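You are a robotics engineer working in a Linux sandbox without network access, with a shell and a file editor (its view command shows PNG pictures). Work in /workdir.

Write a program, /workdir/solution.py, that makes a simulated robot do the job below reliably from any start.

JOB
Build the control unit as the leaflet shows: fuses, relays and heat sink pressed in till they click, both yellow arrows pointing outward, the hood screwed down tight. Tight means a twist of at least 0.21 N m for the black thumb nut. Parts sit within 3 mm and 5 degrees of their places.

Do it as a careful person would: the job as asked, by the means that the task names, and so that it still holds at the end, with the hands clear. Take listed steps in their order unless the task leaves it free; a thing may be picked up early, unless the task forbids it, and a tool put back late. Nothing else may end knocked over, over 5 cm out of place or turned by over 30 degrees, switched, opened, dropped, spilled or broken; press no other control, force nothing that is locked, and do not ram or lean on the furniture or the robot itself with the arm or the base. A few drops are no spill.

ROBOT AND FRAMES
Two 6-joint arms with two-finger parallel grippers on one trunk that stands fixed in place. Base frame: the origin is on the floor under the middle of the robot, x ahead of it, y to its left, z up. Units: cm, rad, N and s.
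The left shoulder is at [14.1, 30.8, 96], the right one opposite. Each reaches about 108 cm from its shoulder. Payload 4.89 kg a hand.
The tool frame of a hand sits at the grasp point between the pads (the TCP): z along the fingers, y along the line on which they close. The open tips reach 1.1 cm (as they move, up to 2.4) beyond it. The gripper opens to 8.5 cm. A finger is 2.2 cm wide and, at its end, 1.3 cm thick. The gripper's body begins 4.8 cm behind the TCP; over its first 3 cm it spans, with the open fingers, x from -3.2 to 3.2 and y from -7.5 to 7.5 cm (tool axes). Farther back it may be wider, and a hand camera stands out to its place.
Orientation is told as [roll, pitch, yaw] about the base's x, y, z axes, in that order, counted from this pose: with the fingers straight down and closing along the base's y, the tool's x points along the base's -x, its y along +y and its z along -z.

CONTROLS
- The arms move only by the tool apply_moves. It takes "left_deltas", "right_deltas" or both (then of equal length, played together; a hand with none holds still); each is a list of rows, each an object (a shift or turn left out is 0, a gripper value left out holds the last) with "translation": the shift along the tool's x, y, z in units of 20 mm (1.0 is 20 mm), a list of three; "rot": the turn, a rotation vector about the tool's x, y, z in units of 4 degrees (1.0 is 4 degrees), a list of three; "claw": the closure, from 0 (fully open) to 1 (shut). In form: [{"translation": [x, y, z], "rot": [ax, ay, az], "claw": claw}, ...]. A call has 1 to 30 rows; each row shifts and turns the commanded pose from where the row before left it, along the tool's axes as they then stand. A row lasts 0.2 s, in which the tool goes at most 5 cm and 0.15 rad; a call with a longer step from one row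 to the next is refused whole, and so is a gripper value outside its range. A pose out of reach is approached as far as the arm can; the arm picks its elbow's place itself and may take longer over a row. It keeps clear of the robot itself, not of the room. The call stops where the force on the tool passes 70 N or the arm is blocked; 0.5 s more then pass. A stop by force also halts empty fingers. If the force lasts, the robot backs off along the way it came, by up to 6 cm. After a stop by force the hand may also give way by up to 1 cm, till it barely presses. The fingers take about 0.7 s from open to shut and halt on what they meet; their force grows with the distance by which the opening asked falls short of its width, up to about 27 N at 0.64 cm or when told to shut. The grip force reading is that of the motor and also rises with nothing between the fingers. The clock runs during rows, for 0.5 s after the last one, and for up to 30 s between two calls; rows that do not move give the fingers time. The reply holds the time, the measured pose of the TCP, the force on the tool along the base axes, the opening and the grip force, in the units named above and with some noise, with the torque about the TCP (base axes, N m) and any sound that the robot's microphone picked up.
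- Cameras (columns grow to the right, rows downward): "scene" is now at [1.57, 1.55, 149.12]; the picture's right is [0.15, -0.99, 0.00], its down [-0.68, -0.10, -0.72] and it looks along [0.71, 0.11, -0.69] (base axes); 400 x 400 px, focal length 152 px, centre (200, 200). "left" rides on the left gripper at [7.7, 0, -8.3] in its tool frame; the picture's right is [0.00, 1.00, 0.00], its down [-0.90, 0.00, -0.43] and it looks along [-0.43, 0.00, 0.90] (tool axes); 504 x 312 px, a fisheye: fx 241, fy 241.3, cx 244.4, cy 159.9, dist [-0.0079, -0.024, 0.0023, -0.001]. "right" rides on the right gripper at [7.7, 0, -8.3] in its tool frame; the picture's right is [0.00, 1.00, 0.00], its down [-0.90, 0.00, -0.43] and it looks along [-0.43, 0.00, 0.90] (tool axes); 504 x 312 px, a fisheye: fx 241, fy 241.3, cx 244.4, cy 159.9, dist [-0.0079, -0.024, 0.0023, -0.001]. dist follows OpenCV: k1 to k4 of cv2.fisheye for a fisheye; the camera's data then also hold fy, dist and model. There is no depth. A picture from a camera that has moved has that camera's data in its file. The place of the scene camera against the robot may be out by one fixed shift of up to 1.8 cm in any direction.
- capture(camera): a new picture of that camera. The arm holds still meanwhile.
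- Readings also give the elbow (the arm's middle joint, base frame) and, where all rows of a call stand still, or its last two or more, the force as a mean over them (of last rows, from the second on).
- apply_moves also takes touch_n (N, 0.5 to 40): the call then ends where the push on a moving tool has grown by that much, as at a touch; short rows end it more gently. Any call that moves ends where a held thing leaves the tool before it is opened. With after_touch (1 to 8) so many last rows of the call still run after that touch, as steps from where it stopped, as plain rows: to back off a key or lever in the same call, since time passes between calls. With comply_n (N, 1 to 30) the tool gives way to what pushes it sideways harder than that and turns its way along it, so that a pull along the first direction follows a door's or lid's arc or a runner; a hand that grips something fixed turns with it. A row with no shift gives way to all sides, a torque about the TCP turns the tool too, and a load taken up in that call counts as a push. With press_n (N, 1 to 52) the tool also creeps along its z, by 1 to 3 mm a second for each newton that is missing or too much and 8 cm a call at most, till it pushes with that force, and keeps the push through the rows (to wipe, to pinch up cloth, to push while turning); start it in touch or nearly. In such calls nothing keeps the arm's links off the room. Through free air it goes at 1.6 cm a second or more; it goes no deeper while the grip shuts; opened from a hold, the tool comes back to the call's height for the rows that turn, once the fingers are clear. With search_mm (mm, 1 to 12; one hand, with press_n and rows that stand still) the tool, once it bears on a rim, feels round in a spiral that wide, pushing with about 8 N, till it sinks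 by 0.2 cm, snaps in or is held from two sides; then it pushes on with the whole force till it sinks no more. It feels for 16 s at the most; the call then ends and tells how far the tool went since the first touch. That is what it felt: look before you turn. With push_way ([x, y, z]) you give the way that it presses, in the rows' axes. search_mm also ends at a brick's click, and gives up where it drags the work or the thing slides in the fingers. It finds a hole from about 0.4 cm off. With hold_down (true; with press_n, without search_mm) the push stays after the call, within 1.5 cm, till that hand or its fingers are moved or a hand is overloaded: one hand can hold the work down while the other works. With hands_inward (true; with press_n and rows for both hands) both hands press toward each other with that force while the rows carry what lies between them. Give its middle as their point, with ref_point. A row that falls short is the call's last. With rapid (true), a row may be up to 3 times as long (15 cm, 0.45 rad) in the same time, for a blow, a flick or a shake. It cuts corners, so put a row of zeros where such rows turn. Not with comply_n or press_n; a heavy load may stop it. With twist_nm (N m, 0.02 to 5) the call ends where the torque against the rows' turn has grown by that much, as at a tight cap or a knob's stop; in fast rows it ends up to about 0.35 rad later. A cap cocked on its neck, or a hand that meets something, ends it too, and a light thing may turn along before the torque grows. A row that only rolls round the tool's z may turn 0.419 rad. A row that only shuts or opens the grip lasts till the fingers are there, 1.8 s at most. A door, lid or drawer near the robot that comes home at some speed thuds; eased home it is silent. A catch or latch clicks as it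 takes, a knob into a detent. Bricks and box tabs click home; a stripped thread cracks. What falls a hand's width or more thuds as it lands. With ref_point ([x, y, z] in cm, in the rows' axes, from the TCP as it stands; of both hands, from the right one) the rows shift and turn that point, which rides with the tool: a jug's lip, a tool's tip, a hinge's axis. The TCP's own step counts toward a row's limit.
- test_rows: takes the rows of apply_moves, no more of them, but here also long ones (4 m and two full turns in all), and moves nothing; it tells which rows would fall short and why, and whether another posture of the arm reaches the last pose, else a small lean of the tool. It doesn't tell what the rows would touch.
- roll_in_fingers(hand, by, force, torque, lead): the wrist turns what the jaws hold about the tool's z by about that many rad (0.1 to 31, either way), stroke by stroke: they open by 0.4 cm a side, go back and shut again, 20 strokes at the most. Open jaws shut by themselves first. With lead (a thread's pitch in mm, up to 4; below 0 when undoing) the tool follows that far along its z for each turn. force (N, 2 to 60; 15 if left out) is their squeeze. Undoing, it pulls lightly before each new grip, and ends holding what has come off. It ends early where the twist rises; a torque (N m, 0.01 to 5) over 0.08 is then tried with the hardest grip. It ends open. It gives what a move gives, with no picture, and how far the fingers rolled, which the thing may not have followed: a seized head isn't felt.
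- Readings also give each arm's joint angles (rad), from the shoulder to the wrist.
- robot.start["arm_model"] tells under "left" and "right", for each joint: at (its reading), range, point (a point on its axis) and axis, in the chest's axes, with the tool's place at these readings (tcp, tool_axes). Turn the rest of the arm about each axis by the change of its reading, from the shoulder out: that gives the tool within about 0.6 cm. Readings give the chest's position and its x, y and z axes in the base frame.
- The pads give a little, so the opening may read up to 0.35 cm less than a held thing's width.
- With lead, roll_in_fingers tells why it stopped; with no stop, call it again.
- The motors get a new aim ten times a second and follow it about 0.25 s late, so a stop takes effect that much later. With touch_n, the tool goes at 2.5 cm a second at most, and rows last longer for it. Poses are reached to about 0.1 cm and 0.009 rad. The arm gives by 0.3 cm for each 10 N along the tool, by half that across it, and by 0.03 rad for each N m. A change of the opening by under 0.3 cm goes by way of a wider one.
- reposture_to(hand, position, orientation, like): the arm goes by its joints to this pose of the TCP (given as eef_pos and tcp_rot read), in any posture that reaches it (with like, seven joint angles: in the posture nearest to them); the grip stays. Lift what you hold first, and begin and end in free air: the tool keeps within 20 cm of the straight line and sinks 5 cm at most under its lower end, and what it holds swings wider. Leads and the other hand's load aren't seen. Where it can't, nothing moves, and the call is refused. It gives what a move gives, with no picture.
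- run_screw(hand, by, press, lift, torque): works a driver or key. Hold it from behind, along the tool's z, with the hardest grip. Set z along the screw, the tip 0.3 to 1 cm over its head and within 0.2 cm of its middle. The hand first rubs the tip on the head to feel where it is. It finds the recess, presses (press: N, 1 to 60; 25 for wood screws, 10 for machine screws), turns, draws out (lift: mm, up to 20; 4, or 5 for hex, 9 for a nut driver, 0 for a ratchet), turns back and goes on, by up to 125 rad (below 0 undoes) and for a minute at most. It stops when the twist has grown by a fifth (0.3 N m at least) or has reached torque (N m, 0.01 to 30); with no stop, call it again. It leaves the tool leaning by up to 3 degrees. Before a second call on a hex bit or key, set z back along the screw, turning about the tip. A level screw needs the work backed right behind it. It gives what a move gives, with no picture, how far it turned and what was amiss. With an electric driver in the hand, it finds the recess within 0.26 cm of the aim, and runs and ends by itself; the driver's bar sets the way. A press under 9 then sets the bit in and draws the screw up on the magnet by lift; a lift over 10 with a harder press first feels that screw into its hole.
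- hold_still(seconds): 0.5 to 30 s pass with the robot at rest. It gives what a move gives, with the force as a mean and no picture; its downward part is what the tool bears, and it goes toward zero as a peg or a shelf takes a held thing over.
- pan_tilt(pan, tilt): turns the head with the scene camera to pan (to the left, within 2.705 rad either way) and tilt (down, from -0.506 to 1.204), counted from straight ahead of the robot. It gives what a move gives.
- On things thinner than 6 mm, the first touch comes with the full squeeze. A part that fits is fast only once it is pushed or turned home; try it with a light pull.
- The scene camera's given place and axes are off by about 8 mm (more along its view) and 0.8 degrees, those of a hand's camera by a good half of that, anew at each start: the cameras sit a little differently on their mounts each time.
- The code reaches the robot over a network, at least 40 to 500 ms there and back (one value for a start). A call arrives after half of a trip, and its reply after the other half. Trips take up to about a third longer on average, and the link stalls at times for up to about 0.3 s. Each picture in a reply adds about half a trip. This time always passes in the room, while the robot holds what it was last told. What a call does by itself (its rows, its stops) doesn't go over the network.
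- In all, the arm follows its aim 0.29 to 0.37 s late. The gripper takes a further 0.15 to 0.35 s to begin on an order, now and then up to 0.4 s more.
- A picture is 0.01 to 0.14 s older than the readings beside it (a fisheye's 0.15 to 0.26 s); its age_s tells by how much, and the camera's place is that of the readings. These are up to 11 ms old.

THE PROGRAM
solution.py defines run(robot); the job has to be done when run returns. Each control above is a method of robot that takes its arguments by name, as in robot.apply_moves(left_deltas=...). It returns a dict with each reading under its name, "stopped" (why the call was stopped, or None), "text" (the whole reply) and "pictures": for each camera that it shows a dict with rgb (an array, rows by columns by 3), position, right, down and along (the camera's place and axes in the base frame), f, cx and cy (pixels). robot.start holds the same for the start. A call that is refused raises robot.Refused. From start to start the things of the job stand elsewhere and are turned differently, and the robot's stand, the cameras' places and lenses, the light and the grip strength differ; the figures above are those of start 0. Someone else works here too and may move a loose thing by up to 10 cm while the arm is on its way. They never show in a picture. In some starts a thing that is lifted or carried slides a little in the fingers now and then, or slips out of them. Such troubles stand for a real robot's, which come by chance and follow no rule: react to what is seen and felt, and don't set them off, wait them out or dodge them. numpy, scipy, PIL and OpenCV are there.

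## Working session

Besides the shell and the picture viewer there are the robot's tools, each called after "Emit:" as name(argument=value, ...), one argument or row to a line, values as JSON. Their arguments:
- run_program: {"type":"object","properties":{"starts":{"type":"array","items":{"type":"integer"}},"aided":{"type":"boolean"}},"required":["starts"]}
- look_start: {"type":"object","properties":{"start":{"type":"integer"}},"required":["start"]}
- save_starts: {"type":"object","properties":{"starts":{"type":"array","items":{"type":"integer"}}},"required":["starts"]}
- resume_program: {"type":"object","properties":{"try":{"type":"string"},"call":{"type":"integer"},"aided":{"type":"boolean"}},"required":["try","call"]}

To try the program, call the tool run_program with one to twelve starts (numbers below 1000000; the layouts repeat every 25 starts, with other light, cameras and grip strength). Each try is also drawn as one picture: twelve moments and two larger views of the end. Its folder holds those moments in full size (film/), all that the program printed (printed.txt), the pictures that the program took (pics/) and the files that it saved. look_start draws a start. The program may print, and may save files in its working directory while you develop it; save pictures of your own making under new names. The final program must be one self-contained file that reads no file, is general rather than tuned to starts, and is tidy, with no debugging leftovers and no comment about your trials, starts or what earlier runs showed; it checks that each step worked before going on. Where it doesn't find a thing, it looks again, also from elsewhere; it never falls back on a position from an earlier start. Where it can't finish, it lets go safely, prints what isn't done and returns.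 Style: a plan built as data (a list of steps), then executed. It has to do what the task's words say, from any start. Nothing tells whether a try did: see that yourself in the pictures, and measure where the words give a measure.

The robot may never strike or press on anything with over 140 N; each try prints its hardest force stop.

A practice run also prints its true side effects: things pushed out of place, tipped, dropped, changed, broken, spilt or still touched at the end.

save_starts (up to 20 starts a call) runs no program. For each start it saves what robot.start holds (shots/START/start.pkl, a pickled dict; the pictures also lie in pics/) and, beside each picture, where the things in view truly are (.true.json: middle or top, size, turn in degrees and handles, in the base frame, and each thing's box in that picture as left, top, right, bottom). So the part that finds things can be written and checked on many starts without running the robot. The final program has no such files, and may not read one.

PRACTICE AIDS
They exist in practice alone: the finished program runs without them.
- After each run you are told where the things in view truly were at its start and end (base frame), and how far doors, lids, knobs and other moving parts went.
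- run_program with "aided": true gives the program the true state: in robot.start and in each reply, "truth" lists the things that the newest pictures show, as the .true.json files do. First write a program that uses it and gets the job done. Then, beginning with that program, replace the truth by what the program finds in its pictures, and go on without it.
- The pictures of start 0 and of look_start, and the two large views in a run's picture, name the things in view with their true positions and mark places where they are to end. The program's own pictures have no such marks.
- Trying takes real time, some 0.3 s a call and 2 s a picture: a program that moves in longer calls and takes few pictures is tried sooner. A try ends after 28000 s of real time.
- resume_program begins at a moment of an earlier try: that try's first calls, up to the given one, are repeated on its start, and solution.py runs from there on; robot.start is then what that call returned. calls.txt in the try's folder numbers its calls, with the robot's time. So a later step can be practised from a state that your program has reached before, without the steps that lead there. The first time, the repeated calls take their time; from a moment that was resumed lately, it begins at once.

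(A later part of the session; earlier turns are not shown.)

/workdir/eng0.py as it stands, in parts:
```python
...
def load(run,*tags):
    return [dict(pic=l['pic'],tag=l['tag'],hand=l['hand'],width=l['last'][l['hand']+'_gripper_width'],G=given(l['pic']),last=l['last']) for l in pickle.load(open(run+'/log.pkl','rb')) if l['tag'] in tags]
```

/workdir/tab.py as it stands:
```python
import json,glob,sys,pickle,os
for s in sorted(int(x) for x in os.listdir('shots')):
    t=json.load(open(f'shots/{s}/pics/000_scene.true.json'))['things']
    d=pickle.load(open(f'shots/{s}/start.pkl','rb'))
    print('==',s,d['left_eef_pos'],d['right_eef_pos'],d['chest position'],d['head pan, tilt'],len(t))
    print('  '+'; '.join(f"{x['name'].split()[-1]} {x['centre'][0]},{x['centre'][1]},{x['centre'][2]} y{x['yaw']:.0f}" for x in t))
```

```bash
cd /workdir && python3 tab.py; python3 -c "
import json;print(json.dumps(json.load(open('shots/0/pics/000_scene.true.json')))[:2500])
import pickle;d=pickle.load(open('shots/0/start.pkl','rb'));print(d.keys());print(d['arm_model']);print(d['text'] if 'text' in d else '')"
```

```text
== 0 [51.89, 58.84, 101.59] [56.07, 1.01, 98.61] [0.0, -0.01, 96.01] [0.152, 0.763] 15
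  board 69.8,59.3,75.4 y-97; spacer 95.2,61.9,74.6 y132; spacer 63.1,30.8,74.6 y-152; spacer 69.1,4.0,74.6 y-19; fan 94.8,14.2,76.5 y-135; inlet 72.5,-6.0,75.6 y159; hood 92.1,-0.2,78.7 y3; fuse 88.3,38.5,75.3 y-62; fuse 92.6,40.7,75.3 y-62; relay 68.5,46.6,75.2 y-58; relay 86.5,60.1,75.2 y-119; sink 80.0,57.9,75.2 y130; nut 70.6,12.3,74.9 y65; nut 72.5,-13.0,74.9 y-89; chassis 74.7,31.0,77.9 y-90
== 1 [50.67, 36.12, 103.16] [61.48, -10.38, 101.55] [-0.01, -0.01, 95.98] [0.267, 0.616] 16
  board 71.5,42.7,75.4 y-162; spacer 63.2,19.8,74.6 y-39; spacer 85.5,38.9,74.6 y48; spacer 68.9,-5.2,74.6 y-135; spacer 89.0,28.2,74.6 y-63; fan 90.5,10.6,76.5 y-164; inlet 85.7,-2.9,75.6 y-20; hood 103.7,-11.1,78.7 y60; fuse 92.5,38.0,75.3 y-81; fuse 97.2,38.7,75.3 y-81; relay 99.3,45.5,75.2 y-116; relay 80.9,52.9,75.2 y141; sink 91.8,47.2,75.2 y-4; nut 71.6,-0.6,74.9 y11; nut 76.7,-9.7,74.9 y-107; chassis 74.7,21.0,77.9 y-90
== 2 [63.6, 0.36, 99.21] [51.45, -60.74, 101.6] [-0.01, 0.01, 96.0] [-0.297, 0.791] 16
  board 48.5,-20.5,75.4 y169; spacer 54.6,-8.8,74.6 y32; spacer 92.7,-59.3,74.6 y-5; spacer 89.9,-44.0,74.6 y98; spacer 86.2,-18.6,74.6 y-112; fan 91.5,-29.9,76.5 y60; inlet 87.0,-53.1,75.6 y172; hood 105.5,-43.2,78.7 y-39; fuse 69.5,-16.9,75.3 y-38; fuse 72.4,-13.1,75.3 y-38; relay 73.4,-4.1,75.2 y100; sink 63.5,-22.5,75.2 y76; nut 91.0,-67.4,74.9 y118; nut 98.8,-75.9,74.9 y130; rest 70.9,-15.1,74.6 y-38; chassis 73.3,-38.4,77.9 y-45
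== 3 [42.8, 48.47, 103.97] [56.07, 0.38, 102.34] [0.01, -0.02, 96.0] [0.297, 0.798] 14
  board 70.4,64.7,75.4 y-119; spacer 69.1,43.0,74.6 y54; spacer 63.3,46.5,74.6 y45; fan 64.8,-10.0,76.5 y-73; inlet 72.8,-4.7,75.6 y-112; hood 91.2,-6.8,78.7 y-96; fuse 81.4,47.3,75.3 y-106; fuse 86.0,46.0,75.3 y-106; relay 97.1,58.7,75.2 y47; relay 87.8,33.5,75.2 y-169; sink 81.8,56.4,75.2 y-179; nut 69.7,0.4,74.9 y-175; nut 87.5,9.1,74.9 y-162; chassis 74.7,26.0,77.9 y-90
== 4 [42.09, 52.19, 105.67] [56.06, 0.21, 100.73] [-0.0, -0.01, 96.01] [0.216, 0.773] 14
  board 70.7,56.1,75.4 y57; spacer 64.7,39.4,74.6 y-47; spacer 63.7,6.2,74.6 y-142; fan 86.8,22.7,76.5 y155; inlet 68.1,-8.1,75.6 y-46; hood 89.7,-6.7,78.7 y-51; fuse 86.5,46.5,75.3 y-125; fuse 90.4,43.8,75.3 y-125; relay 87.0,54.1,75.2 y-103; relay 80.3,67.5,75.2 y-172; sink 77.0,73.1,75.2 y12; nut 65.5,-2.2,74.9 y-26; nut 69.4,6.2,74.9 y-78; chassis 74.7,31.0,77.9 y-90
== 5 [61.69, 48.62, 103.22] [64.28, -9.31, 99.57] [0.01, -0.0, 96.01] [0.19, 0.744] 16
  board 73.3,54.6,75.4 y-167; spacer 84.8,20.2,74.6 y87; spacer 89.4,30.4,74.6 y98; spacer 70.2,3.0,74.6 y164; spacer 83.6,47.4,74.6 y-149; fan 70.5,-22.1,76.5 y-46; inlet 90.2,-15.6,75.6 y91; hood 93.9,3.2,78.7 y86; fuse 87.8,41.4,75.3 y-92; fuse 92.6,41.2,75.3 y-92; relay 81.2,40.5,75.2 y-88; relay 66.8,43.3,75.2 y-99; sink 91.4,55.0,75.2 y-2; nut 67.2,-12.8,74.9 y35; nut 74.4,-0.1,74.9 y-78; chassis 74.7,21.0,77.9 y-90
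== 6 [43.65, 41.72, 104.81] [56.0, -1.57, 107.28] [-0.01, 0.02, 96.01] [0.157, 0.778] 14
  board 70.1,45.0,75.4 y93; spacer 63.0,24.9,74.6 y130; spacer 63.2,12.1,74.6 y164; fan 86.0,12.5,76.5 y-124; inlet 71.5,-23.3,75.6 y47; hood 88.1,-19.8,78.7 y107; fuse 83.0,40.2,75.3 y-108; fuse 87.6,38.7,75.3 y-108; relay 79.4,52.3,75.2 y2; relay 85.5,20.4,75.2 y-142; sink 73.4,58.8,75.2 y-34; nut 97.0,12.3,74.9 y-90; nut 75.1,-5.6,74.9 y-147; chassis 74.7,21.0,77.9 y-90
== 7 [60.31, 53.08, 106.83] [62.72, -3.83, 98.2] [-0.01, 0.01, 96.0] [0.166, 0.787] 15
  board 73.9,45.8,75.4 y48; spacer 60.5,37.8,74.6 y14; spacer 93.7,8.1,74.6 y49; spacer 61.7,17.5,74.6 y-36; fan 66.5,-9.9,76.5 y135; inlet 91.7,22.8,75.6 y-56; hood 90.2,-12.3,78.7 y170; fuse 88.7,33.3,75.3 y-109; fuse 93.3,31.7,75.3 y-109; relay 102.2,50.2,75.2 y142; relay 81.1,62.4,75.2 y-89; sink 91.3,52.4,75.2 y112; nut 67.0,-26.8,74.9 y-152; nut 66.3,0.8,74.9 y-127; chassis 74.7,21.0,77.9 y-90
== 8 [41.66, 49.47, 106.54] [47.26, 4.25, 101.36] [0.02, -0.0, 95.98] [0.25, 0.792] 12
  board 75.8,52.1,75.4 y86; spacer 64.4,21.8,74.6 y-102; fan 75.4,-13.2,76.5 y22; inlet 65.3,-10.3,75.6 y141; hood 94.3,-6.8,78.7 y93; fuse 86.9,48.0,75.3 y-97; fuse 91.6,47.4,75.3 y-97; relay 79.5,73.7,75.2 y118; relay 95.6,71.7,75.2 y-171; sink 70.8,63.7,75.2 y130; nut 93.0,25.8,74.9 y-139; nut 73.0,9.5,74.9 y-57
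== 9 [58.72, 8.78, 99.19] [58.19, -44.17, 108.33] [0.0, -0.01, 95.99] [-0.394, 0.812] 16
  board 59.5,-14.8,75.4 y130; spacer 72.2,-16.9,74.6 y-103; spacer 72.9,-38.8,74.6 y43; spacer 84.7,-52.2,74.6 y21; fan 100.7,-51.7,76.5 y132; inlet 92.1,-42.3,75.6 y152; hood 110.4,-35.6,78.7 y-38; fuse 87.1,-11.9,75.3 y-41; fuse 90.2,-8.3,75.3 y-41; relay 73.7,-3.3,75.2 y90; relay 50.4,1.0,75.2 y-145; sink 70.7,-7.7,75.2 y-22; nut 81.9,-46.6,74.9 y-117; nut 107.7,-59.2,74.9 y68; chassis 80.4,-31.3,77.9 y-45; rest 88.6,-10.2,74.6 y-41
== 10 [63.58, 9.9, 100.54] [57.44, -43.95, 103.2] [0.01, 0.0, 95.99] [-0.131, 0.73] 15
  board 56.0,-22.3,75.4 y66; spacer 78.1,-20.1,74.6 y-141; spacer 67.4,-49.0,74.6 y-135; spacer 80.0,-10.9,74.6 y115; fan 89.1,-64.7,76.5 y-16; inlet 94.7,-36.4,75.6 y15; hood 103.8,-52.6,78.7 y45; fuse 65.6,-12.6,75.3 y-46; fuse 69.1,-9.2,75.3 y-46; relay 86.9,-21.7,75.2 y-82; relay 60.4,-2.4,75.2 y133; sink 70.2,2.8,75.2 y76; nut 83.0,-56.4,74.9 y19; chassis 73.3,-38.4,77.9 y-45; rest 67.3,-10.9,74.6 y-46
== 11 [56.0, -2.59, 103.71] [52.52, -42.55, 100.71] [-0.01, 0.0, 96.02] [-0.264, 0.845] 15
  board 49.2,-21.4,75.4 y-42; spacer 54.9,-10.0,74.6 y77; spacer 76.5,-6.7,74.6 y178; fan 107.4,-63.7,76.5 y-90; inlet 93.3,-56.1,75.6 y89; hood 108.3,-41.5,78.7 y134; fuse 74.4,-20.4,75.3 y-44; fuse 77.7,-16.9,75.3 y-44; relay 62.8,-10.5,75.2 y-88; relay 89.1,-21.0,75.2 y-31; sink 61.3,-25.3,75.2 y37; nut 67.2,-46.5,74.9 y27; nut 91.5,-30.9,74.9 y168; chassis 73.3,-38.4,77.9 y-45; rest 76.0,-18.7,74.6 y-44
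== 12 [51.37, 51.33, 101.35] [55.94, -3.85, 99.97] [-0.0, 0.01, 95.97] [0.298, 0.731] 15
  board 67.1,48.7,75.4 y-109; spacer 77.0,58.6,74.6 y-81; spacer 76.9,-4.0,74.6 y158; spacer 84.0,28.7,74.6 y123; fan 65.6,4.1,76.5 y-112; inlet 72.2,-12.8,75.6 y-179; hood 92.5,0.2,78.7 y78; fuse 87.0,41.8,75.3 y-93; fuse 91.8,41.5,75.3 y-93; relay 78.2,52.1,75.2 y-164; relay 103.9,40.6,75.2 y48; sink 93.8,50.8,75.2 y151; nut 78.3,1.3,74.9 y21; nut 63.2,26.3,74.9 y-172; chassis 74.7,21.0,77.9 y-90
== 13 [49.82, 42.05, 99.14] [55.95, -3.4, 99.47] [-0.0, -0.03, 96.0] [0.134, 0.761] 14
  board 72.6,51.4,75.4 y81; spacer 94.3,63.3,74.6 y-119; spacer 81.4,38.1,74.6 y70; fan 66.2,-15.7,76.5 y132; inlet 82.4,5.3,75.6 y120; hood 82.8,-18.4,78.7 y87; fuse 91.5,41.8,75.3 y-95; fuse 96.3,41.4,75.3 y-95; relay 84.1,56.6,75.2 y-33; relay 88.3,65.9,75.2 y-37; sink 91.7,50.4,75.2 y-87; nut 72.9,1.6,74.9 y-172; nut 72.5,-4.2,74.9 y-7; chassis 74.7,21.0,77.9 y-90
== 14 [56.04, -0.73, 100.85] [42.72, -47.64, 105.14] [0.0, -0.0, 96.0] [-0.251, 0.653] 16
  board 69.5,5.0,75.4 y10; spacer 71.3,-49.8,74.6 y-60; spacer 55.4,-23.0,74.6 y26; spacer 88.7,-41.3,74.6 y-117; spacer 72.7,-13.2,74.6 y155; fan 76.2,-56.1,76.5 y-133; inlet 91.0,-67.6,75.6 y124; hood 105.7,-46.4,78.7 y-52; fuse 62.1,-13.0,75.3 y-45; fuse 65.5,-9.5,75.3 y-45; relay 82.2,-15.9,75.2 y142; relay 84.7,-30.5,75.2 y5; sink 77.3,-24.1,75.2 y73; nut 108.9,-67.1,74.9 y49; nut 104.3,-63.6,74.9 y-124; rest 63.7,-11.3,74.6 y-45
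== 15 [50.33, 36.32, 105.9] [55.97, -3.36, 101.4] [0.0, -0.01, 95.99] [0.199, 0.648] 14
  board 68.7,44.6,75.4 y-93; spacer 93.4,52.2,74.6 y141; spacer 84.5,52.6,74.6 y-176; fan 72.9,-13.2,76.5 y-134; inlet 73.8,-26.7,75.6 y134; hood 98.7,-7.6,78.7 y-116; fuse 88.9,41.0,75.3 y-90; fuse 93.7,41.0,75.3 y-90; relay 76.6,56.4,75.2 y137; relay 90.3,62.3,75.2 y91; sink 80.7,46.4,75.2 y-179; nut 71.8,-0.9,74.9 y-152; nut 76.8,-2.7,74.9 y-99; chassis 74.7,21.0,77.9 y-90
== 16 [55.82, -5.02, 104.43] [56.35, -55.97, 107.75] [-0.0, 0.01, 96.01] [-0.34, 0.801] 15
  board 45.7,-18.3,75.4 y108; spacer 74.9,-53.0,74.6 y-170; spacer 61.5,-17.0,74.6 y-69; spacer 82.8,-55.9,74.6 y160; fan 85.4,-67.2,76.5 y-12; inlet 91.5,-65.5,75.6 y48; hood 104.6,-42.9,78.7 y128; fuse 69.7,-11.9,75.3 y-46; fuse 73.1,-8.6,75.3 y-46; relay 62.5,-22.7,75.2 y-9; relay 58.8,1.3,75.2 y14; sink 79.7,-29.8,75.2 y-59; nut 102.9,-67.0,74.9 y138; rest 71.3,-10.3,74.6 y-46; chassis 73.3,-38.4,77.9 y-45
== 17 [41.3, 48.57, 97.8] [55.96, -3.28, 98.85] [-0.01, -0.0, 95.99] [0.119, 0.726] 14
  board 69.6,45.3,75.4 y100; spacer 79.3,64.2,74.6 y-30; spacer 80.3,35.3,74.6 y169; spacer 63.1,29.7,74.6 y107; fan 86.3,16.1,76.5 y72; inlet 64.4,16.5,75.6 y58; hood 78.3,-12.3,78.7 y-93; fuse 88.6,39.2,75.3 y-56; relay 85.4,55.7,75.2 y163; relay 78.7,57.7,75.2 y109; sink 92.6,29.9,75.2 y-89; nut 84.8,10.8,74.9 y23; nut 66.7,-10.7,74.9 y-160; chassis 74.7,21.0,77.9 y-90
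== 18 [54.65, 12.46, 106.96] [57.24, -49.4, 107.3] [0.02, -0.0, 96.0] [-0.108, 0.771] 15
  board 64.1,-15.3,75.4 y50; spacer 76.6,-41.8,74.6 y105; spacer 73.4,6.5,74.6 y-113; spacer 62.3,-33.1,74.6 y69; fan 97.6,-19.1,76.5 y102; inlet 101.6,-55.2,75.6 y-121; hood 112.3,-48.8,78.7 y133; fuse 80.0,-10.5,75.3 y-8; fuse 80.7,-5.7,75.3 y-8; relay 90.9,-26.0,75.2 y112; relay 50.2,-17.1,75.2 y-146; sink 57.5,-5.8,75.2 y-148; nut 95.9,-56.1,74.9 y51; nut 90.8,-54.2,74.9 y-127; chassis 80.4,-31.3,77.9 y-45
== 19 [58.4, 38.74, 101.4] [58.06, -12.2, 103.37] [0.01, -0.01, 95.99] [0.208, 0.733] 15
  board 73.3,40.3,75.4 y7; spacer 78.4,-0.4,74.6 y-121; spacer 85.5,3.4,74.6 y175; spacer 89.3,5.7,74.6 y167; fan 88.5,25.6,76.5 y28; inlet 78.8,-12.2,75.6 y-142; hood 101.2,-8.7,78.7 y21; fuse 90.9,37.8,75.3 y-88; fuse 95.7,38.0,75.3 y-88; relay 98.8,22.1,75.2 y157; sink 86.9,51.9,75.2 y-91; nut 71.5,-16.2,74.9 y-156; nut 79.4,-27.2,74.9 y-34; chassis 74.7,21.0,77.9 y-90; rest 93.2,37.9,74.6 y-88
== 20 [52.47, 43.07, 106.84] [55.2, -9.83, 98.01] [-0.01, 0.0, 95.99] [0.218, 0.614] 14
  board 71.4,54.3,75.4 y-90; spacer 63.6,8.4,74.6 y-100; spacer 78.2,1.4,74.6 y16; spacer 82.9,46.9,74.6 y-131; fan 72.4,-4.3,76.5 y155; inlet 94.5,-0.5,75.6 y-112; hood 90.4,-18.4,78.7 y85; fuse 90.9,41.4,75.3 y-90; fuse 95.7,41.4,75.3 y-90; relay 87.3,50.2,75.2 y-53; relay 88.6,23.2,75.2 y99; sink 79.2,41.1,75.2 y37; nut 63.3,18.1,74.9 y-126; chassis 74.7,21.0,77.9 y-90
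== 21 [64.91, 3.66, 98.0] [53.93, -55.57, 106.94] [0.01, -0.01, 96.0] [-0.522, 0.632] 16
  board 53.6,-23.9,75.4 y-134; spacer 86.8,-46.2,74.6 y-176; spacer 89.6,-37.3,74.6 y165; spacer 64.6,-4.1,74.6 y-59; spacer 94.9,-59.3,74.6 y-105; fan 63.8,-44.4,76.5 y-155; inlet 86.3,-57.6,75.6 y-38; hood 109.9,-46.3,78.7 y151; fuse 67.5,-18.8,75.3 y-31; fuse 70.0,-14.7,75.3 y-31; relay 91.4,-23.2,75.2 y39; relay 53.3,-10.9,75.2 y-52; sink 82.9,-29.5,75.2 y-39; nut 101.0,-75.5,74.9 y179; nut 81.0,-55.0,74.9 y93; rest 68.7,-16.8,74.6 y-31
== 22 [49.72, 55.27, 100.5] [55.91, -4.18, 102.5] [0.0, 0.01, 96.0] [0.269, 0.679] 12
  board 71.7,56.2,75.4 y-17; spacer 65.0,29.6,74.6 y179; fan 71.2,-6.4,76.5 y176; inlet 77.4,-15.5,75.6 y-7; hood 93.0,-12.1,78.7 y99; fuse 87.7,46.7,75.3 y-89; fuse 92.5,46.8,75.3 y-89; relay 76.5,44.0,75.2 y155; sink 85.5,61.3,75.2 y144; nut 72.2,0.3,74.9 y90; nut 74.9,-25.7,74.9 y179; chassis 74.7,21.0,77.9 y-90
== 23 [60.91, 49.72, 108.4] [55.82, -5.2, 101.34] [0.01, 0.01, 96.0] [0.194, 0.822] 12
  board 76.6,50.8,75.4 y3; spacer 70.4,38.4,74.6 y-16; fan 77.3,3.8,76.5 y120; inlet 65.8,-20.9,75.6 y-23; hood 90.9,-7.5,78.7 y-104; fuse 93.9,38.9,75.3 y-64; fuse 98.2,41.0,75.3 y-64; relay 97.4,50.9,75.2 y-51; relay 88.8,12.4,75.2 y71; nut 69.2,-2.2,74.9 y177; nut 60.2,24.1,74.9 y154; chassis 74.7,21.0,77.9 y-90
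== 24 [46.27, 39.76, 104.77] [55.52, -7.68, 104.18] [0.0, 0.01, 95.99] [0.23, 0.585] 10
  board 70.4,46.0,75.4 y98; fan 89.1,13.0,76.5 y11; inlet 65.9,-6.3,75.6 y106; hood 87.3,-10.1,78.7 y-83; fuse 84.7,44.1,75.3 y-57; fuse 88.7,46.7,75.3 y-57; relay 71.6,61.4,75.2 y40; sink 84.7,34.9,75.2 y148; nut 68.0,-1.0,74.9 y52; nut 72.5,4.4,74.9 y-80
{"time_s": 0.0, "things": [{"name": "control board", "centre": [69.8, 59.3, 75.4], "size": [14.0, 10.0, 2.8], "yaw": -97.0, "tilt": 0, "foot_top_z": [74.0, 76.8], "box": [120, 195, 145, 209]}, {"name": "white spacer", "centre": [95.2, 61.9, 74.6], "size": [1.2, 1.2, 1.2], "yaw": 132.0, "tilt": 0, "foot_top_z": [74.0, 75.2]}, {"name": "white spacer", "centre": [63.1, 30.8, 74.6], "size": [1.2, 1.2, 1.2], "yaw": -152.0, "tilt": 0, "foot_top_z": [74.0, 75.2]}, {"name": "white spacer", "centre": [69.1, 4.0, 74.6], "size": [1.2, 1.2, 1.2], "yaw": -19.0, "tilt": 0, "foot_top_z": [74.0, 75.2]}, {"name": "cooling fan", "centre": [94.8, 14.2, 76.5], "size": [1.5, 5.0, 5.0], "yaw": -135.0, "tilt": 0, "foot_top_z": [74.0, 79.0]}, {"name": "mains inlet", "centre": [72.5, -6.0, 75.6], "size": [2.0, 5.0, 3.2], "yaw": 159.0, "tilt": 0, "foot_top_z": [74.0, 77.2], "box": [222, 205, 231, 212]}, {"name": "clear hood", "centre": [92.1, -0.2, 78.7], "size": [22.6, 12.6, 9.4], "yaw": 3.0, "tilt": 0, "foot_top_z": [74.0, 83.4], "handles": [[92.1, -0.2, 82.6]], "box": [211, 177, 229, 201]}, {"name": "cartridge fuse", "centre": [88.3, 38.5, 75.3], "size": [3.8, 1.0, 1.0], "yaw": -62.0, "tilt": 9, "foot_top_z": [74.7, 75.9]}, {"name": "cartridge fuse", "centre": [92.6, 40.7, 75.3], "size": [3.8, 1.0, 1.0], "yaw": -62.0, "tilt": 9, "foot_top_z": [74.7, 75.9]}, {"name": "plug-in relay", "centre": [68.5, 46.6, 75.2], "size": [2.8, 2.1, 2.5], "yaw": -58.0, "tilt":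 0, "foot_top_z": [74.0, 76.5]}, {"name": "plug-in relay", "centre": [86.5, 60.1, 75.2], "size": [2.8, 2.1, 2.5], "yaw": -119.0, "tilt": 0, "foot_top_z": [74.0, 76.5]}, {"name": "heat sink", "centre": [80.0, 57.9, 75.2], "size": [3.0, 2.2, 2.5], "yaw": 130.0, "tilt": 0, "foot_top_z": [74.0, 76.5]}, {"name": "black thumb nut", "centre": [70.6, 12.3, 74.9], "size": [2.8, 2.8, 1.9], "yaw": 65.0, "tilt": 0, "foot_top_z": [74.0, 75.9]}, {"name": "black thumb nut", "centre": [72.5, -13.0, 74.9], "size": [2.8, 2.8, 1.9], "yaw": -89.0, "tilt": 0, "foot_top_z": [74.0, 75.9]}, {"name": "steel chassis", "centre": [74.7, 31.0, 77.9], "size": [22.6, 12.6, 7.8], "yaw": -90.0, "tilt": 0, "foot_top_z": [74.0, 81.8], "box": [155, 190, 191, 209]}]}
dict_keys(['stopped', 'text', 'clock', 'left_eef_pos', 'left_tcp_rot', 'left_wrist_force', 'left_wrist_torque', 'left_gripper_width', 'left_finger_force', 'left_joint angles', 'left_elbow', 'right_eef_pos', 'right_tcp_rot', 'right_wrist_force', 'right_wrist_torque', 'right_gripper_width', 'right_finger_force', 'right_joint angles', 'right_elbow', 'chest position', 'chest axes', 'head pan, tilt', 'pictures', 'arm_model'])
{'left': {'at': [-0.62937, -0.00157, 0.0, 1.90276, 1.90119, 1.5708, -0.62937], 'range': [[-2.96706, 2.96706], [-1.65806, 1.95477], [0.0, 0.0], [0.03491, 2.86234], [-1.15192, 4.76475], [-2.96706, 2.96706], [-3.05433, 3.05433]], 'point': [[6.0, 42.0, 0.0], [14.12, 30.84, 0.0], [14.12, 30.84, 0.0], [6.36, 41.4, 42.5], [36.34, 63.22, 29.78], [43.81, 52.95, 29.78], [51.9, 58.84, 19.78]], 'axis': [[0.0, 0.0, -1.0], [-0.5886, 0.8084, 0.0], [0.0, 0.0, 0.0], [-0.5886, 0.8084, 0.0], [0.5886, -0.8084, 0.0], [0.8084, 0.5886, 0.0], [0.0, 0.0, 1.0]], 'slides': [False, False, False, False, False, False, False], 'tcp': [51.9, 58.84, 5.58], 'tool_axes':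 [[-1.0, 0.0, 0.0], [0.0, 1.0, 0.0], [0.0, 0.0, -1.0]]}, 'right': {'at': [0.50527, 0.41853, 0.0, 1.46433, 1.88391, 1.57097, 0.50492], 'range': [[-2.96706, 2.96706], [-1.65806, 1.95477], [0.0, 0.0], [0.03491, 2.86234], [-1.15192, 4.76475], [-2.96706, 2.96706], [-3.05433, 3.05433]], 'point': [[6.0, -42.0, 0.0], [-0.68, -29.92, 0.0], [-0.68, -29.92, 0.0], [20.78, -33.03, 38.83], [53.42, -14.97, 26.79], [47.28, -3.86, 26.79], [56.04, 0.98, 16.8]], 'axis': [[0.0, 0.0, 1.0], [-0.484, 0.8751, 0.0], [0.0, 0.0, 0.0], [-0.484, 0.8751, 0.0], [0.484, -0.8751, 0.0], [-0.8751, -0.484, -0.001], [0.001, 0.0002, -1.0]], 'slides': [False, False, False, False, False, False, False], 'tcp': [56.05, 0.99, 2.6], 'tool_axes': [[-1.0, -0.0003, -0.001], [-0.0003, 1.0, 0.0002], [0.001, 0.0002, -1.0]]}}
clock: 0.0
left_eef_pos: [51.89, 58.84, 101.59]
left_tcp_rot: [0.0, 0.0, 0.0]
left_wrist_force: [0.1, -0.4, -0.2]
left_wrist_torque: [-0.02, -0.02, -0.02]
left_gripper_width: 8.53
left_finger_force: 0.0
left_joint angles: [-0.63, -0.002, 0.0, 1.902, 1.901, 1.571, -0.63]
left_elbow: [6.27, 41.36, 138.45]
right_eef_pos: [56.07, 1.01, 98.61]
right_tcp_rot: [0.0, -0.002, 0.0]
right_wrist_force: [0.3, 0.4, -0.3]
right_wrist_torque: [0.02, 0.02, -0.01]
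right_gripper_width: 8.51
right_finger_force: 0.1
right_joint angles: [0.504, 0.419, 0.0, 1.464, 1.883, 1.571, 0.504]
right_elbow: [20.95, -33.16, 134.67]
chest position: [0.0, -0.01, 96.01]
chest axes: [[1.0, 0.0, 0.0], [0.0, 1.0, 0.0], [0.0, 0.0, 1.0]]
head pan, tilt: [0.152, 0.763]
```

View /workdir/start0/pics/000_scene.png

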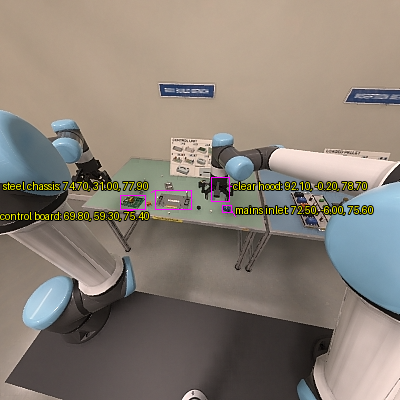

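```bash
cd /workdir && cat mont.py && python3 - <<'E'
import pickle,cv2,numpy as np
for run in ['runs/004_start1','runs/005_start1','runs/006_start6','runs/008_start6']:
    L=pickle.load(open(run+'/log.pkl','rb'))
    print(run,[(i,l['tag'],l['hand'][0]) for i,l in enumerate(L)])
L=pickle.load(open('runs/004_start1/log.pkl','rb'))
E
ls runs/006_start6 runs/006_start6/film; cat runs/006_start6/calls.txt | head -20
```

```text
import sys
from lib0 import *
def mont(L,out,w=250,h=200,f=2,cols=3):
    ims=[]
    for l in L:
        p=l['pic']; x=int(p['cx'])-w//2; y=max(0,int(p['cy'])-h//2)
        im=cv2.resize(np.ascontiguousarray(p['rgb'][y:y+h,x:x+w]),None,fx=f,fy=f,interpolation=cv2.INTER_CUBIC)
        ims.append(im)
    while len(ims)%cols: ims.append(ims[0]*0)
    m=np.vstack([np.hstack(ims[i:i+cols]) for i in range(0,len(ims),cols)])
    cv2.imwrite(out,m[...,::-1])
runs/004_start1 [(0, 'leaf', 'l'), (1, 'leaf', 'l'), (2, 'leaf', 'l'), (3, 'leaf', 'l'), (4, 'leaf', 'l'), (5, 'leaf', 'l'), (6, 'leaf', 'l'), (7, 'leaf', 'l'), (8, 'leaf', 'l'), (9, 'leaf', 'l'), (10, 'leaf', 'l'), (11, 'leaf', 'l'), (12, 'leaf', 'l')]
runs/005_start1 [(0, 'chassis', 'l'), (1, 'chassis', 'l'), (2, 'chassis', 'l'), (3, 'chassis', 'l'), (4, 'chassis', 'l'), (5, 'chassis', 'l'), (6, 'chassis', 'l'), (7, 'chassisL', 'l'), (8, 'chassisL', 'l'), (9, 'chassisL', 'l'), (10, 'chassisL', 'l'), (11, 'chassisL', 'l'), (12, 'chassisR', 'l'), (13, 'chassisR', 'l'), (14, 'chassisR', 'l'), (15, 'chassisR', 'l'), (16, 'chassisR', 'l'), (17, 'board', 'l'), (18, 'board', 'l'), (19, 'board', 'l'), (20, 'board', 'l'), (21, 'board', 'l'), (22, 'fuse', 'l'), (23, 'fuse', 'l'), (24, 'fuse', 'l'), (25, 'fuse', 'l'), (26, 'fuse', 'l'), (27, 'sink', 'l'), (28, 'sink', 'l'), (29, 'sink', 'l'), (30, 'sink', 'l'),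 (31, 'sink', 'l'), (32, 'relay', 'l'), (33, 'relay', 'l'), (34, 'relay', 'l'), (35, 'relay', 'l'), (36, 'relay', 'l'), (37, 'spacer', 'l'), (38, 'spacer', 'l'), (39, 'spacer', 'l'), (40, 'fan', 'r'), (41, 'fan', 'r'), (42, 'fan', 'r'), (43, 'fan', 'r'), (44, 'fan', 'r'), (45, 'inlet', 'r'), (46, 'inlet', 'r'), (47, 'inlet', 'r'), (48, 'inlet', 'r'), (49, 'inlet', 'r'), (50, 'nut', 'r'), (51, 'nut', 'r'), (52, 'nut', 'r'), (53, 'hood', 'r'), (54, 'hood', 'r'), (55, 'hood', 'r'), (56, 'hood', 'r'), (57, 'hood', 'r')]
runs/006_start6 [(0, 'test', 'l'), (1, 'test', 'l'), (2, 'test', 'l'), (3, 'test', 'l'), (4, 'test', 'l'), (5, 'test', 'l'), (6, 'test', 'l'), (7, 'test', 'l'), (8, 'test', 'l'), (9, 'test', 'l'), (10, 'test', 'l'), (11, 'test', 'l'), (12, 'test', 'l'), (13, 'test', 'l'), (14, 'test', 'l'), (15, 'test', 'l'), (16, 'test', 'l'), (17, 'test', 'l'), (18, 'test', 'l'), (19, 'test', 'l'), (20, 'test', 'l'), (21, 'test', 'l'), (22, 'test', 'l'), (23, 'grip', 'l'), (24, 'grip', 'l'), (25, 'grip', 'l'), (26, 'grip', 'l'), (27, 'grip', 'l'), (28, 'grip', 'l'), (29, 'grip', 'l'), (30, 'board', 'l'), (31, 'board', 'l'), (32, 'board', 'l'), (33, 'board', 'l'), (34, 'board', 'l'), (35, 'board', 'l'), (36, 'fuse', 'l'), (37, 'fuse', 'l'), (38, 'fuse', 'l'), (39, 'fuse', 'l'), (40, 'fuse', 'l'), (41, 'fuse', 'l'), (42, 'sink', 'l'), (43, 'sink', 'l'), (44, 'sink', 'l'), (45, 'sink', 'l'), (46, 'sink', 'l'), (47, 'relay', 'l'), (48, 'relay', 'l'), (49, 'relay', 'l'), (50, 'relay', 'l'), (51, 'relay', 'l'), (52, 'spacer', 'l'), (53, 'spacer', 'l'), (54, 'fan', 'l'), (55, 'fan', 'l'), (56, 'fan', 'l'), (57, 'fan', 'l'), (58, 'fan', 'l'), (59, 'fan', 'l'), (60, 'nut', 'l'), (61, 'nut', 'l'), (62, 'inlet', 'r'), (63, 'inlet', 'r'), (64, 'inlet', 'r'), (65, 'inlet', 'r'), (66, 'inlet',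 'r'), (67, 'hood', 'r'), (68, 'hood', 'r'), (69, 'hood', 'r'), (70, 'hood', 'r'), (71, 'hood', 'r'), (72, 'hood', 'r')]
runs/008_start6 [(0, 'chassis', 'l'), (1, 'chassis', 'l'), (2, 'chassis', 'l'), (3, 'chassis', 'l'), (4, 'chassis', 'l'), (5, 'chassis', 'l'), (6, 'chassis', 'l'), (7, 'chassis', 'l'), (8, 'stud', 'l'), (9, 'stud', 'l'), (10, 'stud', 'l'), (11, 'stud', 'l'), (12, 'stud', 'l'), (13, 'stud', 'l'), (14, 'stud', 'l'), (15, 'stud', 'l'), (16, 'pillar', 'l'), (17, 'pillar', 'l'), (18, 'pillar', 'l'), (19, 'pillar', 'l'), (20, 'pocket', 'l'), (21, 'pocket', 'l'), (22, 'pocket', 'l'), (23, 'pocket', 'l'), (24, 'pocket', 'l'), (25, 'pocket', 'l'), (26, 'pocket', 'l'), (27, 'pocket', 'l'), (28, 'clip', 'l'), (29, 'clip', 'l'), (30, 'clip', 'l'), (31, 'clip', 'l'), (32, 'clip', 'l'), (33, 'nut', 'l'), (34, 'nut', 'l'), (35, 'chassisR', 'r'), (36, 'chassisR', 'r'), (37, 'chassisR', 'r'), (38, 'chassisR', 'r'), (39, 'chassisR', 'r'), (40, 'chassisR', 'r')]
runs/006_start6:
calls.txt
film
film.png
log.pkl
pics
printed.txt
solution.py

runs/006_start6/film:
00_0s.png
01_19s.png
02_43s.png
03_62s.png
04_80s.png
05_107s.png
06_144s.png
07_172s.png
08_207s.png
09_244s.png
10_306s.png
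11_344s.png
1 3.1 s apply_moves
2 6.4 s apply_moves
3 6.8 s capture
4 8.6 s hold_still
5 9.0 s capture
6 10.8 s hold_still
7 11.4 s capture
8 13.1 s hold_still
9 13.6 s capture
10 15.1 s apply_moves
11 15.6 s capture
12 17.1 s apply_moves
13 17.6 s capture
14 19.1 s apply_moves
15 19.6 s capture
16 21.1 s apply_moves
17 21.5 s capture
18 23.0 s apply_moves
19 23.5 s capture
20 25.0 s apply_moves
```

```bash
cd /workdir && python3 - <<'E'
import pickle,cv2,numpy as np
L6=pickle.load(open('runs/006_start6/log.pkl','rb'));L8=pickle.load(open('runs/008_start6/log.pkl','rb'))
def m(ims,out,cols=3):
    ims=list(ims)
    while len(ims)%cols: ims.append(ims[0]*0)
    cv2.imwrite(out,np.vstack([np.hstack(ims[i:i+cols]) for i in range(0,len(ims),cols)])[...,::-1])
m([L6[i]['pic']['rgb'] for i in [23,27,28,30,36,42,67,68,69,70,71,72]],'/tmp/a.png')
m([L8[i]['pic']['rgb'] for i in [0,2,4,8,10,16,20,22,24,28,30,33]],'/tmp/b.png')
E
```

```text
(no output)
```

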